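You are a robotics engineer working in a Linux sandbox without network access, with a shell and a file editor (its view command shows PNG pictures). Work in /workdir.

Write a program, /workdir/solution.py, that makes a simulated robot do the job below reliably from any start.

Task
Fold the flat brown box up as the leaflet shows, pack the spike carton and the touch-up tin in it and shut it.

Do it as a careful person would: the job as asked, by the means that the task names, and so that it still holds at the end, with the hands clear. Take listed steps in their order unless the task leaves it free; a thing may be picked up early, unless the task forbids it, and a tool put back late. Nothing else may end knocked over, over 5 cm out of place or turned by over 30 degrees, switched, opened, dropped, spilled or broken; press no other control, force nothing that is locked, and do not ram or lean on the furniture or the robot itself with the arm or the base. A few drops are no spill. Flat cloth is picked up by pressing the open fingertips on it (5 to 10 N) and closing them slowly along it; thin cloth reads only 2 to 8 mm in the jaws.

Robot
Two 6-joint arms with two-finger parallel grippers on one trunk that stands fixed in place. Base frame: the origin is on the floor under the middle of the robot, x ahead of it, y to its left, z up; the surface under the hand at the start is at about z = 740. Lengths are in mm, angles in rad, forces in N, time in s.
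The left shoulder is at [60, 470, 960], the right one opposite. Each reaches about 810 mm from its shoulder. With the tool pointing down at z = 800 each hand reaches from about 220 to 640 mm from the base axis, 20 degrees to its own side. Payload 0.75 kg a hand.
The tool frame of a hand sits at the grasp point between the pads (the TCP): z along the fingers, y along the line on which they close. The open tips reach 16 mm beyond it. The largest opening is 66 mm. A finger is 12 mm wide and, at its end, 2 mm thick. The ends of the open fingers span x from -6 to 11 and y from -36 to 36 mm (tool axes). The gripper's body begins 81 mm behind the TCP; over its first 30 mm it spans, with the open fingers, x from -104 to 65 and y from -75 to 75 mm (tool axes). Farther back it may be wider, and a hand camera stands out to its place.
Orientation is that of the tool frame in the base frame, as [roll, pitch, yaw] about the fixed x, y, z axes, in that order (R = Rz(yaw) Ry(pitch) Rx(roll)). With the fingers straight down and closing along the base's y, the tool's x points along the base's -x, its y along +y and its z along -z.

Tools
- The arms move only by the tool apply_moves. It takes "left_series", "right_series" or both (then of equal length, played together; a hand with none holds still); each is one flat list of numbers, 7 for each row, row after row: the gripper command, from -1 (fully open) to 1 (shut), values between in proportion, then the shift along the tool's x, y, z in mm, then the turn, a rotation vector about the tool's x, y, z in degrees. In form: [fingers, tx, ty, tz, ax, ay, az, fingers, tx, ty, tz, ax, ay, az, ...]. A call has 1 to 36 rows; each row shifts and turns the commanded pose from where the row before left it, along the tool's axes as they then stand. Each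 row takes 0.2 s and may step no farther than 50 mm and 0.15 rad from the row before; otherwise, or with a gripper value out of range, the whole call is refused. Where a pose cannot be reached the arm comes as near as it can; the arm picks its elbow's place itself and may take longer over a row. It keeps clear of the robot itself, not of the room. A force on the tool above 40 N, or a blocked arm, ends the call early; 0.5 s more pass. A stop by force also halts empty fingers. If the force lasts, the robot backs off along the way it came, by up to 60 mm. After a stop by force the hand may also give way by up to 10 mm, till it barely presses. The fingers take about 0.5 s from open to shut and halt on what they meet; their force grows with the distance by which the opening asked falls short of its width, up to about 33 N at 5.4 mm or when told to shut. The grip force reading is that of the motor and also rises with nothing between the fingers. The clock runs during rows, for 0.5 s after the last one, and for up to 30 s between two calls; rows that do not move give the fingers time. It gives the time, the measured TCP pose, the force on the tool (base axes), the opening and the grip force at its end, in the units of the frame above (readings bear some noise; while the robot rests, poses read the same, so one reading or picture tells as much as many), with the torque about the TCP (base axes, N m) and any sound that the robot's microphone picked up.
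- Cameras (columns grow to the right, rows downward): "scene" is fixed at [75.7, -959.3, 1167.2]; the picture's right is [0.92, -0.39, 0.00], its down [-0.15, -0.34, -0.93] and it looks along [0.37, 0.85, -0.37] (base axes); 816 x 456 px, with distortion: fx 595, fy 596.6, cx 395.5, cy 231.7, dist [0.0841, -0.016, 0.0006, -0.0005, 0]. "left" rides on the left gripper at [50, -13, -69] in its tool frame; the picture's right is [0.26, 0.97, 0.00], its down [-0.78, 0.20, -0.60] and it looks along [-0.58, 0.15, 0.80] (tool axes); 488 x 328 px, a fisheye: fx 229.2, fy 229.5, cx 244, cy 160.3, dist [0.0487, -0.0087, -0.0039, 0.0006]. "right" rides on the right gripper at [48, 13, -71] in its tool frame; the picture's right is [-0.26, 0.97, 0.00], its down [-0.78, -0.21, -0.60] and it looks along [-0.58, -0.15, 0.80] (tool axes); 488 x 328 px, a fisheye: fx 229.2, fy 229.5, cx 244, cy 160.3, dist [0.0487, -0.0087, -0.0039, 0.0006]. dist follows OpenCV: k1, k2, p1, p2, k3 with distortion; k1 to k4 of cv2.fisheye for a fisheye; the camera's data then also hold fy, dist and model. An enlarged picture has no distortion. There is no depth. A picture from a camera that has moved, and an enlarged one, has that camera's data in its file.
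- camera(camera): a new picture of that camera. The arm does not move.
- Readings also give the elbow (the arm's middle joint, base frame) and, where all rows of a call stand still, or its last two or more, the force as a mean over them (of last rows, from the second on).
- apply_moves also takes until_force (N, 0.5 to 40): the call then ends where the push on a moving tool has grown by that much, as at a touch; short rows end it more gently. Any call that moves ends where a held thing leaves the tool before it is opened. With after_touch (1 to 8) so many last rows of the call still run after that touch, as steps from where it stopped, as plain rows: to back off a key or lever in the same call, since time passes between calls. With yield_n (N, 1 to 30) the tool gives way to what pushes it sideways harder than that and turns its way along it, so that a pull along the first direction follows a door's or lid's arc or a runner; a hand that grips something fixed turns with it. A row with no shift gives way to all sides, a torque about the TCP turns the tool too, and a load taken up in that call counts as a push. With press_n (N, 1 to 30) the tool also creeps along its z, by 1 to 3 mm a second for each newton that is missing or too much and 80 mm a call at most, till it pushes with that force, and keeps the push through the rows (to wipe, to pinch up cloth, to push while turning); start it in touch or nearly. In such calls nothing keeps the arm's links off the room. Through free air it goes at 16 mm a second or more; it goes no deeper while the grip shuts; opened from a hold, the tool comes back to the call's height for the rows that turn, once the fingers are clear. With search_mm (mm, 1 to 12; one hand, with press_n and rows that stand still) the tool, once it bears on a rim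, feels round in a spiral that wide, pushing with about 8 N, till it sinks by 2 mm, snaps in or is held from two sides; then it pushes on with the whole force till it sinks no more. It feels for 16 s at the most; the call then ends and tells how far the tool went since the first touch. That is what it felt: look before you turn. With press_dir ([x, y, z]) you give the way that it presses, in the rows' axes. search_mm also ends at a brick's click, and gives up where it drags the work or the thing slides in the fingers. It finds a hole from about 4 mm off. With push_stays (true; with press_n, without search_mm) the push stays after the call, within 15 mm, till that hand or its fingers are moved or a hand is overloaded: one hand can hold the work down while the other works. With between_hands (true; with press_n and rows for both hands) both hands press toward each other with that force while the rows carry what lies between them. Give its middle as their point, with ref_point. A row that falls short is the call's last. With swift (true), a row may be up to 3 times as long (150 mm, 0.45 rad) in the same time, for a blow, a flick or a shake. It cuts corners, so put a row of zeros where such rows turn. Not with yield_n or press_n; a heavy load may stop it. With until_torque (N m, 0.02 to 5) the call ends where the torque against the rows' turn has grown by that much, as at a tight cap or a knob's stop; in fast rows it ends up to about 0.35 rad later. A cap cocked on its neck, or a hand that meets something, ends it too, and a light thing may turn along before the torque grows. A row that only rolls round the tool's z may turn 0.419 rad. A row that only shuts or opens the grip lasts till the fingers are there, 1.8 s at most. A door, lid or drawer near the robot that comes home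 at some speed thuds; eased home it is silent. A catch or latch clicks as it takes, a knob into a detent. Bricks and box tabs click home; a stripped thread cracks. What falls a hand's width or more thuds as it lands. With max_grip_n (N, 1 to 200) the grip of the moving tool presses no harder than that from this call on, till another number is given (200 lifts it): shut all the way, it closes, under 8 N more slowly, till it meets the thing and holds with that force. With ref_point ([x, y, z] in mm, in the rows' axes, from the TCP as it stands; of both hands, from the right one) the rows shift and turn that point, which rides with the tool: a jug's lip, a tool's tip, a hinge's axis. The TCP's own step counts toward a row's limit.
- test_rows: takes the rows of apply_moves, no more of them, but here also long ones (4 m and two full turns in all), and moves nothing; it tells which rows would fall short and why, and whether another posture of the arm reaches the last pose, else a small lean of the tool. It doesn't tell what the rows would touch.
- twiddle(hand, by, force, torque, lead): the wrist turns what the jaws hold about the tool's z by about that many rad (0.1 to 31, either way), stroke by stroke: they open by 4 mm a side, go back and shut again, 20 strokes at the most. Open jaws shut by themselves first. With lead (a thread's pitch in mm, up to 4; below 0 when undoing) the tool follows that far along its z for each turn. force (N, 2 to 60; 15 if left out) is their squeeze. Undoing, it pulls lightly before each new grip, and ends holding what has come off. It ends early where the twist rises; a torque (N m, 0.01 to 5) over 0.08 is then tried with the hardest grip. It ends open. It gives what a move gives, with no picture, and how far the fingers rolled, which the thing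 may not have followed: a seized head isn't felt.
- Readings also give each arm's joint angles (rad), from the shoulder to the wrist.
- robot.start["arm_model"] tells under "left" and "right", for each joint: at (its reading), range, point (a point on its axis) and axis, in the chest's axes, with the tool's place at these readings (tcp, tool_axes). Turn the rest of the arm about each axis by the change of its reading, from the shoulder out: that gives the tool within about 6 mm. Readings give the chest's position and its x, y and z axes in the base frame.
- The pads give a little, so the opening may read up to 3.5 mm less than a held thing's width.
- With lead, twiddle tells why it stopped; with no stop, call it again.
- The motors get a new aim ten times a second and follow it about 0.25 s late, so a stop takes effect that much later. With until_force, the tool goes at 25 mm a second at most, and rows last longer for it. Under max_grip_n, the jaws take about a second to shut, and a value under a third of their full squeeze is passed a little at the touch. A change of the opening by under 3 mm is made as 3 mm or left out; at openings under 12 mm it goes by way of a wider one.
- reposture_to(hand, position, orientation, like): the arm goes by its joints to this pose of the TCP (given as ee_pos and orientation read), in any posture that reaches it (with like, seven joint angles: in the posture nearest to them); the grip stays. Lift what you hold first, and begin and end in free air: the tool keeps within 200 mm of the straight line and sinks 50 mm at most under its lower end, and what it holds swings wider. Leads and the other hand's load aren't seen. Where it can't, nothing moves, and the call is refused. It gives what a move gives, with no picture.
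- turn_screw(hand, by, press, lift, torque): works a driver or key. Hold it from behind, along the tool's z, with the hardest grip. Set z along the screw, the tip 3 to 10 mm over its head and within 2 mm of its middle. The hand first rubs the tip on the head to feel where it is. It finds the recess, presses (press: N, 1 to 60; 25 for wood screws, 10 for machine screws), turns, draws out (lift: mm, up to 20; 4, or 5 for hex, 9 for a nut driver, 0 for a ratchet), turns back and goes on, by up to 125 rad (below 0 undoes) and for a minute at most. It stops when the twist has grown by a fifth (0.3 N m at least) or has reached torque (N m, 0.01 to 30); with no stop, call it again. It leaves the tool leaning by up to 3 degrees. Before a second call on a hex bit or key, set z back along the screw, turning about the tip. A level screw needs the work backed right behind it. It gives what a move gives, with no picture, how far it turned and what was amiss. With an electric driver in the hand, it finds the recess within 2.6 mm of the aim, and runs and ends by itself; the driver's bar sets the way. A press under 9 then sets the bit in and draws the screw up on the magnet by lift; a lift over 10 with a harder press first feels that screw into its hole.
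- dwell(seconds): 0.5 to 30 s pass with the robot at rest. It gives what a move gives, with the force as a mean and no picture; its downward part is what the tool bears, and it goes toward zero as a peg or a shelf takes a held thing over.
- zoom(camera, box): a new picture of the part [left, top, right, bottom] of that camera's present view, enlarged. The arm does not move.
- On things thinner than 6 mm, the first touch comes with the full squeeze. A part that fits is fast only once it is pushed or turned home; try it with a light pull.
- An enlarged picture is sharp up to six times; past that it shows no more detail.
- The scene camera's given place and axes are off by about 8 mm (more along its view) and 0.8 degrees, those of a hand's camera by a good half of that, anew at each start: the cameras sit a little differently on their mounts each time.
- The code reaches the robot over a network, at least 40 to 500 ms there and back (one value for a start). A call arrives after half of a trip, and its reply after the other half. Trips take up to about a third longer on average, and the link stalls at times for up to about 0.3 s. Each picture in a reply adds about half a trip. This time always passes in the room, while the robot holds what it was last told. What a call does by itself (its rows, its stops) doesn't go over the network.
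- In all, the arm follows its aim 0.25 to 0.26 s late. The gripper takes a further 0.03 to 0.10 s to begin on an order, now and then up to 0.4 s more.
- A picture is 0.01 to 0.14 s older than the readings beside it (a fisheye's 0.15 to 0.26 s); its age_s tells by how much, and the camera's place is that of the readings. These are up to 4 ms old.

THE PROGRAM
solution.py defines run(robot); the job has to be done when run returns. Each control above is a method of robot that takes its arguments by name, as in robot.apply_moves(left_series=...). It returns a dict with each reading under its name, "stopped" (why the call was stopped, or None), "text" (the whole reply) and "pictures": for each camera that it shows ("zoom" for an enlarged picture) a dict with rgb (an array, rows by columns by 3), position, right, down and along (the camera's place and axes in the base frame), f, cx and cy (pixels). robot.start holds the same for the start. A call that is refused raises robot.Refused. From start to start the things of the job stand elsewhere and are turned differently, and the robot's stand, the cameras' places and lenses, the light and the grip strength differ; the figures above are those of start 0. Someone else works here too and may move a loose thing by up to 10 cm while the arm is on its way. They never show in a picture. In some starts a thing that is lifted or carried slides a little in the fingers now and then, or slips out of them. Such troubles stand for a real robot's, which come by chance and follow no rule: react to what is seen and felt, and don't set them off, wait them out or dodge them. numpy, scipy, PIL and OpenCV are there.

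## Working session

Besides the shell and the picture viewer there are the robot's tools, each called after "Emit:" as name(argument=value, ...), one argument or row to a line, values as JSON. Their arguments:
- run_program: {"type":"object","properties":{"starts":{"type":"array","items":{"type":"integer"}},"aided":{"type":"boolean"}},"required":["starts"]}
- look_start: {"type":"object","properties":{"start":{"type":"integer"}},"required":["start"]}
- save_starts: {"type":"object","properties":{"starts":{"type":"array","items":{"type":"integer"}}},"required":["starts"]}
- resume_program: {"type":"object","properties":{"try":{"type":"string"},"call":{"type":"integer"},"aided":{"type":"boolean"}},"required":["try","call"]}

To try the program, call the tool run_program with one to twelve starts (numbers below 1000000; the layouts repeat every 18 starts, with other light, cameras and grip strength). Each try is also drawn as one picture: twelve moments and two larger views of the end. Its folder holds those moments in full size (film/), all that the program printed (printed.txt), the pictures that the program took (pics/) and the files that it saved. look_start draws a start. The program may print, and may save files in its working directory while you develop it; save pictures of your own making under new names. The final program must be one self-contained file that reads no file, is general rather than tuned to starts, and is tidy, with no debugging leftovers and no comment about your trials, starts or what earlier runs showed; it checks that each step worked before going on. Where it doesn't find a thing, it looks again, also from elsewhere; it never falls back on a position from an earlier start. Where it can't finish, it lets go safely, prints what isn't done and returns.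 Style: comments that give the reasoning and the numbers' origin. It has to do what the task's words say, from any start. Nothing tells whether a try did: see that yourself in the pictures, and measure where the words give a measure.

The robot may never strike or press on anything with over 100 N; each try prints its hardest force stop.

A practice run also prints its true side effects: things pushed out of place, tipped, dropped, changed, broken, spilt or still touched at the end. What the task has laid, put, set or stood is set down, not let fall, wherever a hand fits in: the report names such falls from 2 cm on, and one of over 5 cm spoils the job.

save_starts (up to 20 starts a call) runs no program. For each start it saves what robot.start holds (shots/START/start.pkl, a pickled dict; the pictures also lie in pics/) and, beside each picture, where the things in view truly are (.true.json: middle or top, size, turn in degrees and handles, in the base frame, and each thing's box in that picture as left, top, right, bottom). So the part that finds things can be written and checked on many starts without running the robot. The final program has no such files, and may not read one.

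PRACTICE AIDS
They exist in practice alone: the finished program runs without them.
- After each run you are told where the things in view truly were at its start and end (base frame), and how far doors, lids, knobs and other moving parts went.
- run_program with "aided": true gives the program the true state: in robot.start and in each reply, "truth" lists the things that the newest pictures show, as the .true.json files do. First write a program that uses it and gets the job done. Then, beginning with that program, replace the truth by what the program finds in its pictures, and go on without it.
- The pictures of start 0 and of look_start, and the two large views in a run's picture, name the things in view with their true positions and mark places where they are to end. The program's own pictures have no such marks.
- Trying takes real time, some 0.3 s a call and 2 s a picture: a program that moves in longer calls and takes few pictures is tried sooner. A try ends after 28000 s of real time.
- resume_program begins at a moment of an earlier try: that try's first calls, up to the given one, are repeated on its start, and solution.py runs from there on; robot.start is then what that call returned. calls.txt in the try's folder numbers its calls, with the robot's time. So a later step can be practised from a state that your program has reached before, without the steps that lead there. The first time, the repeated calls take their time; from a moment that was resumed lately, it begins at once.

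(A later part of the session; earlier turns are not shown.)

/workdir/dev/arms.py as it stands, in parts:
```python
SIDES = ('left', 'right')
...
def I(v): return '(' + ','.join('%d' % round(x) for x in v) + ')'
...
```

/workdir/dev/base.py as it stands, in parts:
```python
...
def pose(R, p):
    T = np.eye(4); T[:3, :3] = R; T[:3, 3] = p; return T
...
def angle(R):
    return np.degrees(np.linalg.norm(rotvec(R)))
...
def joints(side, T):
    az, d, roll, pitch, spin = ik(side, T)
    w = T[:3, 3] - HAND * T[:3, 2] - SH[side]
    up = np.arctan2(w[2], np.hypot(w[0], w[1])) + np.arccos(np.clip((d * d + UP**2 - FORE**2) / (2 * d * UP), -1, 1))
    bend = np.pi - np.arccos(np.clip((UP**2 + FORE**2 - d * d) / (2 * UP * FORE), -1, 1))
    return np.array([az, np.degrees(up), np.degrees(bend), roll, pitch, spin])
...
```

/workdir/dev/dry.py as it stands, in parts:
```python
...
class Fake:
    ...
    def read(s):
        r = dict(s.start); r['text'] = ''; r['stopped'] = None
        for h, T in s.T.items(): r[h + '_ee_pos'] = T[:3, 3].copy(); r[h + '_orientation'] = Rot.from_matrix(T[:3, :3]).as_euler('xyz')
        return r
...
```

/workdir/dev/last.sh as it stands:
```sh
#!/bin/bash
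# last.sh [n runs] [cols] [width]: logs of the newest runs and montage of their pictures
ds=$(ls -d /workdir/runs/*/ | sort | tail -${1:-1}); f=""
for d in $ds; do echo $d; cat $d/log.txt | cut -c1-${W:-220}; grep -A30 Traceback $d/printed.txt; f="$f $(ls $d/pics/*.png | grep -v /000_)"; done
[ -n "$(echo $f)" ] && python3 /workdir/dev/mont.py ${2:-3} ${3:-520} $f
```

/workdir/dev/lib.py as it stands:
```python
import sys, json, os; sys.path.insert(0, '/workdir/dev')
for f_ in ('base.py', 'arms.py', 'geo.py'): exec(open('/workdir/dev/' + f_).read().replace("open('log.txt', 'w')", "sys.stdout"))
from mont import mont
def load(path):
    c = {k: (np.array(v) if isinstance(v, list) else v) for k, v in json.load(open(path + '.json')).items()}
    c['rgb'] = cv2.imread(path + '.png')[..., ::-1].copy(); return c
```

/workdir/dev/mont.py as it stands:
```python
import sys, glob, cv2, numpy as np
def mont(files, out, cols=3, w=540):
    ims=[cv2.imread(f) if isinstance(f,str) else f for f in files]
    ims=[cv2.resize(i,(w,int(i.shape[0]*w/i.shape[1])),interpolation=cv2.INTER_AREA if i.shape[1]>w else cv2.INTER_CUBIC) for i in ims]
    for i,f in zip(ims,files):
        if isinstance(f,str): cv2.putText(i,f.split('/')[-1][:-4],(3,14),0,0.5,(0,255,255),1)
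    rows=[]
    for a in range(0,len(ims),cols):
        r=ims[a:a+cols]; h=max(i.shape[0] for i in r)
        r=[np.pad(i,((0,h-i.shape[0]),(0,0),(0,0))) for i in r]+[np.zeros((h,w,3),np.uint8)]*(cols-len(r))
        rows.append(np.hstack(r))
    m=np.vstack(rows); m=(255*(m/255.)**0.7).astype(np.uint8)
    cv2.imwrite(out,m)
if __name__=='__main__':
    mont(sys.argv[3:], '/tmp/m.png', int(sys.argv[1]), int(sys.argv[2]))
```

```bash
cd /workdir/dev; ./last.sh 1 2 700
```

```text
/workdir/runs/023_start3/
== slide (405,-65) margin 34 {'left': (0, -110), 'right': (0, 110)}
slid #10 box(419,-68,742) y165 t0 WT=1 
== fold sideR margin 24 left (20, 12, -1)
edge z(5,-4) off-3 #20 L p(108,-25,14) e(2,-2,2) F(15,-10,9) R p(-44,-19,-1) e(-4,4,0) F(-5,-8,17) box(421,-72,741) y165 t0 WT=1 
push #21 L p(107,-28,14) e(-4,-5,1) F(13,6,2) R p(-43,-19,-2) e(-6,6,0) F(-8,1,18) box(424,-74,741) y164 t0 WT=1 
lifted #22 L p(82,-29,61) e(-19,-19,1) F(8,6,4) box(431,-72,741) y159 t0 RS=60 
set #24 L p(126,-10,19) e(-3,-3,-1) F(4,-4,3) box(431,-72,741) y159 t0 RS=28 
over #26 L p(51,-23,35) e(-7,-9,-1) F(7,-2,4) box(431,-72,741) y159 t0 RS=133 
rest #27 box(431,-72,741) y159 t0 RS=75 
== fold sideL margin 15 right (0, 24, 1)
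edge z(5,-1) off-4 #35 L p(38,-10,7) e(-2,-2,-1) F(-8,6,12) R p(-107,-7,7) e(-1,-4,2) F(-12,-1,5) box(425,-79,741) y159 t0 RS=75 
push #36 L p(37,-11,7) e(0,-3,-1) F(6,2,16) R p(-106,-7,8) e(5,-6,2) F(-17,1,-1) box(422,-77,741) y160 t0 LS=1 RS=75 
   !! 37 ['stopped in row 3 (right hand): the arm was blocked (hand on something outside); the commanded pose is now the measured one']
Traceback (most recent call last):
  File "solution.py", line 484, in run
    for n in ('sideR', 'sideL'): J.fold(n)
                                 ~~~~~~^^^
  File "solution.py", line 387, in fold
    s.go(**{h: [arc(t, R - 1, 7) for t in (6, 12, 18, 26, 36, 48)]}, push={h: -F * (c * d + n * UPV) + 0.3 * F * (c * UPV - n * d)}, hold=3); A.rep('lifted', [h])
    ~~~~^^^^^^^^^^^^^^^^^^^^^^^^^^^^^^^^^^^^^^^^^^^^^^^^^^^^^^^^^^^^^^^^^^^^^^^^^^^^^^^^^^^^^^^^^^^^^^^^^^^^^^^^^^^^^^^^^^^^^^^^^^^^^^^^^^^^
  File "solution.py", line 290, in go
    if why: raise Trouble(why)
            ^^^^^^^^^^^^^^^^^^
<run_path>.Trouble: stopped in row 3 (right hand): the arm was blocked (hand on something outside); the commanded pose is now the measured one
```

```bash
cd /workdir/dev; cat > /tmp/b.py <<'E'
exec(open('/workdir/dev/lib.py').read())
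import glob
for d in ['020_start10','020_start3','017_start3','021_start3','023_start3']:
    R=pickle.load(open(f'../runs/{d}/rec.pkl','rb')); o=[]
    for k,(n,cmd,aim,r) in enumerate(R):
        for h in SIDES:
            T=pose(Rot.from_euler('xyz',r[h+'_orientation']).as_matrix(),r[h+'_ee_pos'])
            e=np.linalg.norm(cmd[h][:3,3]-T[:3,3]); a=angle(cmd[h][:3,:3].T@T[:3,:3])
            if e>42 and not r['stopped']: o.append('#%d%s %.0fmm %.0fdeg dq%s'%(n,h[0],e,a,I(joints(h,cmd[h])-joints(h,T))))
        if r['stopped']: o.append('#%d STOP'%n)
    print(d,o[-8:])
E
python3 /tmp/b.py
```

```text
020_start10 ['#30r 57mm 7deg dq(3,-3,2,-2,1,-1)', '#31r 57mm 7deg dq(3,-3,2,-2,1,-1)', '#32r 63mm 7deg dq(3,-3,3,-1,1,-2)', '#33r 63mm 7deg dq(3,-3,2,-1,1,-2)', '#34r 62mm 7deg dq(3,-3,2,-1,1,-2)', '#35r 62mm 7deg dq(3,-3,3,-1,0,-2)', '#36r 56mm 6deg dq(3,-3,2,-1,0,-1)', '#37r 43mm 6deg dq(3,-1,1,-1,1,-1)']
020_start3 ['#70l 45mm 4deg dq(0,-3,2,1,0,1)', '#71l 45mm 4deg dq(0,-3,2,1,0,2)', '#72l 56mm 6deg dq(-2,-3,2,1,0,2)', '#73l 56mm 6deg dq(-3,-3,2,1,0,2)', '#74l 56mm 6deg dq(-3,-3,2,1,0,2)', '#75l 57mm 6deg dq(-2,-3,2,1,0,2)', '#76l 57mm 6deg dq(-2,-3,2,1,0,2)', '#77l 46mm 4deg dq(0,-3,2,1,0,2)']
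017_start3 ['#30l 56mm 6deg dq(0,-3,2,2,0,2)', '#31l 56mm 6deg dq(0,-3,2,2,0,2)', '#32l 56mm 6deg dq(0,-3,2,2,0,1)', '#33l 56mm 5deg dq(0,-3,2,1,0,2)', '#34l 56mm 5deg dq(0,-3,2,1,0,2)', '#35l 56mm 5deg dq(0,-3,2,1,0,2)', '#36l 56mm 5deg dq(0,-3,2,1,0,2)', '#38l 56mm 5deg dq(0,-3,2,1,0,2)']
021_start3 ['#24l 44mm 4deg dq(0,-3,2,1,0,1)', '#25l 50mm 5deg dq(-2,-3,2,1,0,1)', '#26l 50mm 5deg dq(-2,-3,2,1,0,1)', '#27l 44mm 4deg dq(0,-3,2,1,0,1)', '#28l 44mm 4deg dq(0,-3,1,1,0,1)', '#29l 53mm 6deg dq(-2,-3,2,1,0,1)', '#30l 54mm 6deg dq(-2,-3,1,1,0,1)', '#31l 44mm 4deg dq(0,-3,1,2,0,1)']
023_start3 ['#21l 62mm 5deg dq(6,1,0,2,-1,1)', '#21r 47mm 6deg dq(3,-2,1,-1,1,0)', '#22l 46mm 3deg dq(4,1,0,1,0,1)', '#22r 49mm 6deg dq(3,-2,1,-1,1,0)', '#36r 81mm 8deg dq(7,0,0,1,1,0)', '#37 STOP']
```

```bash
cd /workdir; ls; ls dev runs; wc -l dev/*.py
```

```text
__pycache__
dev
pics
runs
shots
solution.py
start0
dev:
arms.py
base.py
dry.py
e1.py
e10.py
e11.py
e12.py
e13.py
e14.py
e15.py
e16.py
e17.py
e2.py
e3.py
e4.py
e5.py
e6.py
e7.py
e8.py
e9.py
geo.py
job.py
last.sh
lib.py
mk.sh
mont.py
plan.py
s1.pkl

runs:
002_start1
003_start3
004_start7
005_start3
006_start4
007_start4
008_start3
009_start3
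010_start3
011_start3
012_start10
013_start3
014_start3
015_start3
016_start3
017_start3
018_start3
019_start3
020_start10
020_start3
021_start3
022_start10
023_start3
  123 dev/arms.py
   61 dev/base.py
   34 dev/dry.py
   11 dev/e1.py
   20 dev/e10.py
   51 dev/e11.py
   36 dev/e12.py
   13 dev/e13.py
   42 dev/e14.py
   36 dev/e15.py
   11 dev/e16.py
   15 dev/e17.py
   21 dev/e2.py
   16 dev/e3.py
   19 dev/e4.py
    7 dev/e5.py
   18 dev/e6.py
   16 dev/e7.py
   22 dev/e8.py
   24 dev/e9.py
   71 dev/geo.py
  219 dev/job.py
    6 dev/lib.py
   15 dev/mont.py
   22 dev/plan.py
  929 total
```

```bash
cd /workdir/dev; cat base.py arms.py
```

```text
import numpy as np, cv2, time, pickle
from scipy.spatial.transform import Rotation as Rot
from scipy.spatial.distance import cdist
np.set_printoptions(precision=1, suppress=True, linewidth=200)
TABLE = 740.0
TIP = 16.0
def unit(v):
    v = np.asarray(v, float); return v / np.linalg.norm(v)
def rot(axis, deg):
    return Rot.from_rotvec(unit(axis) * np.radians(deg)).as_matrix()
def pose(R, p):
    T = np.eye(4); T[:3, :3] = R; T[:3, 3] = p; return T
def inv(T):
    return pose(T[:3, :3].T, -T[:3, :3].T @ T[:3, 3])
def xf(T, p):
    return np.asarray(p, float) @ T[:3, :3].T + T[:3, 3]
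def frame(z, y):
    z = unit(z); y = np.asarray(y, float); y = unit(y - z * (y @ z))
    return np.column_stack([np.cross(y, z), y, z])
def rotvec(R):
    return Rot.from_matrix(R).as_rotvec()
def angle(R):
    return np.degrees(np.linalg.norm(rotvec(R)))
SH = {'left': np.array([60., 470, 960]), 'right': np.array([60., -470, 960])}
UP, FORE, HAND = 305.9, 300.0, 200.0
def ik(side, T):
    """joint angles (waist azimuth, elbow stretch 0..1, forearm roll, wrist pitch, wrist roll) in deg"""
    R = T[:3, :3]; w = T[:3, 3] - HAND * R[:, 2] - SH[side]
    az = np.arctan2(w[1], w[0]); r = np.hypot(w[0], w[1]); d = np.hypot(r, w[2])
    c = np.clip((d * d + FORE**2 - UP**2) / (2 * d * FORE), -1, 1)
    el = np.arctan2(w[2], r) - np.arccos(c)
    fx = np.array([np.cos(el) * np.cos(az), np.cos(el) * np.sin(az), np.sin(el)])
    fy = np.array([-np.sin(az), np.cos(az), 0]); fz = np.cross(fx, fy)
    z = R[:, 2]
    pitch = np.arccos(np.clip(z @ fx, -1, 1)); roll = np.arctan2(z @ fy, -z @ fz)
    ax = np.cos(roll) * fy + np.sin(roll) * fz
    y = R[:, 1]
    spin = np.arctan2(np.cross(ax, y) @ z, ax @ y)
    return np.array([np.degrees(az), d, np.degrees(roll), np.degrees(pitch), np.degrees(spin)])
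def fk(side, q):
    """q (deg): azimuth, upper arm elevation, elbow bend, forearm roll, wrist pitch, wrist roll"""
    az, up, bend, roll, pitch, spin = np.radians(q)
    d = lambda e: np.array([np.cos(e) * np.cos(az), np.cos(e) * np.sin(az), np.sin(e)])
    fx = d(up - bend); fy = np.array([-np.sin(az), np.cos(az), 0]); fz = np.cross(fx, fy)
    ax = np.cos(roll) * fy + np.sin(roll) * fz
    z = np.cos(pitch) * fx + np.sin(pitch) * np.cross(ax, fx)
    y = np.cos(spin) * ax + np.sin(spin) * np.cross(z, ax)
    return pose(np.column_stack([np.cross(y, z), y, z]), SH[side] + UP * d(up) + FORE * fx + HAND * z)
def joints(side, T):
    az, d, roll, pitch, spin = ik(side, T)
    w = T[:3, 3] - HAND * T[:3, 2] - SH[side]
    up = np.arctan2(w[2], np.hypot(w[0], w[1])) + np.arccos(np.clip((d * d + UP**2 - FORE**2) / (2 * d * UP), -1, 1))
    bend = np.pi - np.arccos(np.clip((UP**2 + FORE**2 - d * d) / (2 * UP * FORE), -1, 1))
    return np.array([az, np.degrees(up), np.degrees(bend), roll, pitch, spin])
def jac(side, q, tip=0.0):
    """6x6: mm and rad of the tool per rad of each joint"""
    T = fk(side, q); J = np.zeros((6, 6))
    for i in range(6):
        U = fk(side, q + 0.01 * np.eye(6)[i])
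        J[:, i] = np.r_[xf(U, [0, 0, tip]) - xf(T, [0, 0, tip]), rotvec(U[:3, :3] @ T[:3, :3].T)] / np.radians(0.01)
    return J
SIDES = ('left', 'right')
LOG = open('log.txt', 'w')
REC = []
def log(*a):
    print(*a, file=LOG, flush=True)
def between(A, B, s):
    R = A[:3, :3] @ Rot.from_rotvec(s * rotvec(A[:3, :3].T @ B[:3, :3])).as_matrix()
    return pose(R, A[:3, 3] + s * (B[:3, 3] - A[:3, 3]))
DEAD = np.array([0.15, 0.48, 0.38, 0.2, 0.25, 0.15])
STIFF = np.array([60., 290, 300, 24, 140, 12])
class Arms:
    def __init__(s, robot, state=None):
        s.robot = robot; s.r = robot.start; s.T = {}
        s.take(robot.start)
        s.cmd = {h: s.at(h) for h in SIDES}; s.grip = {h: -1.0 for h in SIDES}; s.n = 0
        s.load = {h: np.zeros(3) for h in SIDES}; s.aim = dict(s.cmd); s.fr = {h: np.zeros(6) for h in SIDES}; s.bias = {h: np.zeros(6) for h in SIDES}
        s.scene = robot.start.get('pictures', {}).get('scene')
        if state: s.__dict__.update(pickle.load(open(state, 'rb')))
    def take(s, r):
        if 'left_ee_pos' in r: s.r = r
        for t in r.get('truth') or []: s.T[t['name'].replace('flat brown box ', '')] = t
    def at(s, h):
        return pose(Rot.from_euler('xyz', s.r[h + '_orientation']).as_matrix(), s.r[h + '_ee_pos'])
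    def force(s, h): return np.array(s.r[h + '_ft_force'])
    def box(s):
        b = s.T['flat brown box']
        return pose(rot([0, 0, 1], b['yaw']), [b['centre'][0], b['centre'][1], TABLE])
    def angles(s):
        b = s.T['flat brown box']
        out = 'box%s y%d t%d ' % (I(b['centre']), b['yaw'], b['tilt'])
        for n, t in sorted(s.T.items()):
            if 'now' in t and abs(t['now']) > 0.7: out += ''.join(w[0] for w in n.split()).upper() + '=%.0f ' % t['now']
        return out
    def go(s, left=None, right=None, step=30.0, turn=7.0, hold=0, learn=(), swing=False, push={}, **kw):
        """each hand: a pose, or a list of poses / (pose, grip) / grip; k-th entries are reached together"""
        way = {}
        for h, w in (('left', left), ('right', right)):
            if w is not None: way[h] = w if isinstance(w, list) else [w]
        K = max(len(w) for w in way.values())
        rows = {h: [] for h in way}; cur = {h: s.aim[h] for h in way}; g = dict(s.grip)
        for k in range(K):
            tgt = {}; n = 1
            for h, w in way.items():
                e = w[k] if k < len(w) else cur[h]
                if isinstance(e, tuple): e, g[h] = e
                elif np.isscalar(e): g[h] = e; e = cur[h]
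                tgt[h] = e
                n = max(n, int(np.ceil(np.linalg.norm(e[:3, 3] - cur[h][:3, 3]) / step - 1e-6)), int(np.ceil(angle(cur[h][:3, :3].T @ e[:3, :3]) / turn - 1e-6)))
            if swing:
                Q = {h: (joints(h, cur[h]), joints(h, tgt[h])) for h in way}
                at = lambda h, t: fk(h, Q[h][0] + t * (Q[h][1] - Q[h][0]))
                for h in way:
                    Ts = [at(h, t) for t in np.linspace(0, 1, 11)]
                    for a, b in zip(Ts, Ts[1:]):
                        n = max(n, int(np.ceil(10 * max(np.linalg.norm(a[:3, 3] - b[:3, 3]) / step, angle(a[:3, :3].T @ b[:3, :3]) / turn))))
            for h in way:
                rows[h] += [(at(h, (i + 1) / n) if swing else between(cur[h], tgt[h], (i + 1) / n), g[h]) for i in range(n)]
                cur[h] = tgt[h]
        for h in way: rows[h] += [rows[h][-1]] * hold
        N = len(next(iter(rows.values())))
        want = {h: np.array(push.get(h, s.load[h]), float) for h in way}
        cmds = []; last = dict(s.cmd)
        for k in range(N):
            now = {}
            for h in way:
                T = rows[h][k][0]; q = joints(h, T)
                s.fr[h] = np.clip(s.fr[h] + (q - joints(h, s.aim[h])) / 0.1, -1, 1); s.aim[h] = T
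                s.load[h] = s.load[h] + (want[h] - s.load[h]) / max(N - hold - k, 1)
                now[h] = fk(h, q + DEAD * s.fr[h] + s.bias[h] + np.degrees(jac(h, q, TIP)[:3].T @ s.load[h] / 1000 / STIFF))
            n = max(int(max(np.linalg.norm(now[h][:3, 3] - last[h][:3, 3]) / 46, angle(last[h][:3, :3].T @ now[h][:3, :3]) / 8.2)) + 1 for h in way)
            cmds += [{h: (between(last[h], now[h], (i + 1) / n), rows[h][k][1]) for h in way} for i in range(n)]; last = now
        for a in range(0, len(cmds), 36):
            args = {h + '_series': [] for h in way}
            for row in cmds[a:a + 36]:
                for h, (T, gr) in row.items():
                    D = inv(s.cmd[h]) @ T; s.cmd[h] = T; s.grip[h] = gr
                    args[h + '_series'] += [float(gr), *D[:3, 3].tolist(), *np.degrees(rotvec(D[:3, :3])).tolist()]
            r = s.robot.apply_moves(**args, **kw); s.take(r); s.n += 1
            extra = [l for l in r['text'].split('\n') if l and not l.startswith(('t:', 'left_', 'right_', 'chest', 'left joints', 'right joints', 'stops so far'))]
            REC.append((s.n, dict(s.cmd), dict(s.aim), {k: v for k, v in r.items() if k != 'pictures'})); pickle.dump(REC, open('rec.pkl', 'wb'))
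            if extra: log('   !!', s.n, extra)
            if r['stopped'] or 'out of reach' in r['text']:
                for h in way: s.aim[h] = s.cmd[h] = s.at(h); s.fr[h] = np.zeros(6); s.load[h] = np.zeros(3)
                if not r['stopped']: raise RuntimeError('reach')
                return r['stopped']
        for h in (way if learn is True else learn):
            s.bias[h] = s.bias[h] - 0.7 * (joints(h, s.at(h)) - joints(h, s.aim[h]))
    def rep(s, tag='', hands=SIDES):
        o = '%s #%d ' % (tag, s.n)
        for h in hands:
            B = s.box(); R = B[:3, :3].T
            o += '%s p%s e%s F%s ' % (h[0].upper(), I(xf(inv(B) @ s.at(h), [0, 0, TIP])), I(R @ (xf(s.at(h), [0, 0, TIP]) - xf(s.aim[h], [0, 0, TIP]))), I(R @ s.force(h)))
        log(o + s.angles())
    def pic(s, cam, box=None):
        r = s.robot.camera(camera=cam) if box is None else s.robot.zoom(camera=cam, box=[int(v) for v in box])
        s.take(r); s.n += 1
        return r['pictures'][cam if box is None else 'zoom']
    def save(s, name):
        pickle.dump({k: getattr(s, k) for k in 'load cmd aim fr bias grip n scene T'.split()}, open(name + '.pkl', 'wb')); log('saved', name, 'at call', s.n)
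def project(c, P):
    P = np.atleast_2d(P) - c['position']
    x, y, z = P @ c['right'], P @ c['down'], P @ c['along']
    f, fy = c['f'], c.get('fy', c['f']); k = c.get('dist')
    if c.get('model') == 'fisheye':
        r = np.hypot(x, y) + 1e-9; t = np.arctan2(r, z)
        d = t * (1 + k[0] * t**2 + k[1] * t**4 + k[2] * t**6 + k[3] * t**8) / r
        return np.stack([c['cx'] + f * x * d, c['cy'] + fy * y * d], -1)
    x, y = x / z, y / z
    if k is not None:
        r2 = x * x + y * y; d = 1 + k[0] * r2 + k[1] * r2**2 + k[4] * r2**3
        x, y = x * d + 2 * k[2] * x * y + k[3] * (r2 + 2 * x * x), y * d + k[2] * (r2 + 2 * y * y) + 2 * k[3] * x * y
    return np.stack([c['cx'] + f * x, c['cy'] + fy * y], -1)
def tip_pose(p, z, y):
    R = frame(z, y); return pose(R, np.asarray(p, float) - TIP * R[:, 2])
def moved(T, d):
    T = T.copy(); T[:3, 3] += d; return T
def I(v): return '(' + ','.join('%d' % round(x) for x in v) + ')'
def lean(d, deg): return np.r_[unit(d) * np.sin(np.radians(deg)), -np.cos(np.radians(deg))]
def look(A, p, w=150):
    c = A.scene
    u, v = project(c, p)[0]; h = w * 0.56
    u = np.clip(u, w, 816 - w); v = np.clip(v, h, 456 - h)
    return A.pic('scene', [u - w, v - h, u + w, v + h])
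```

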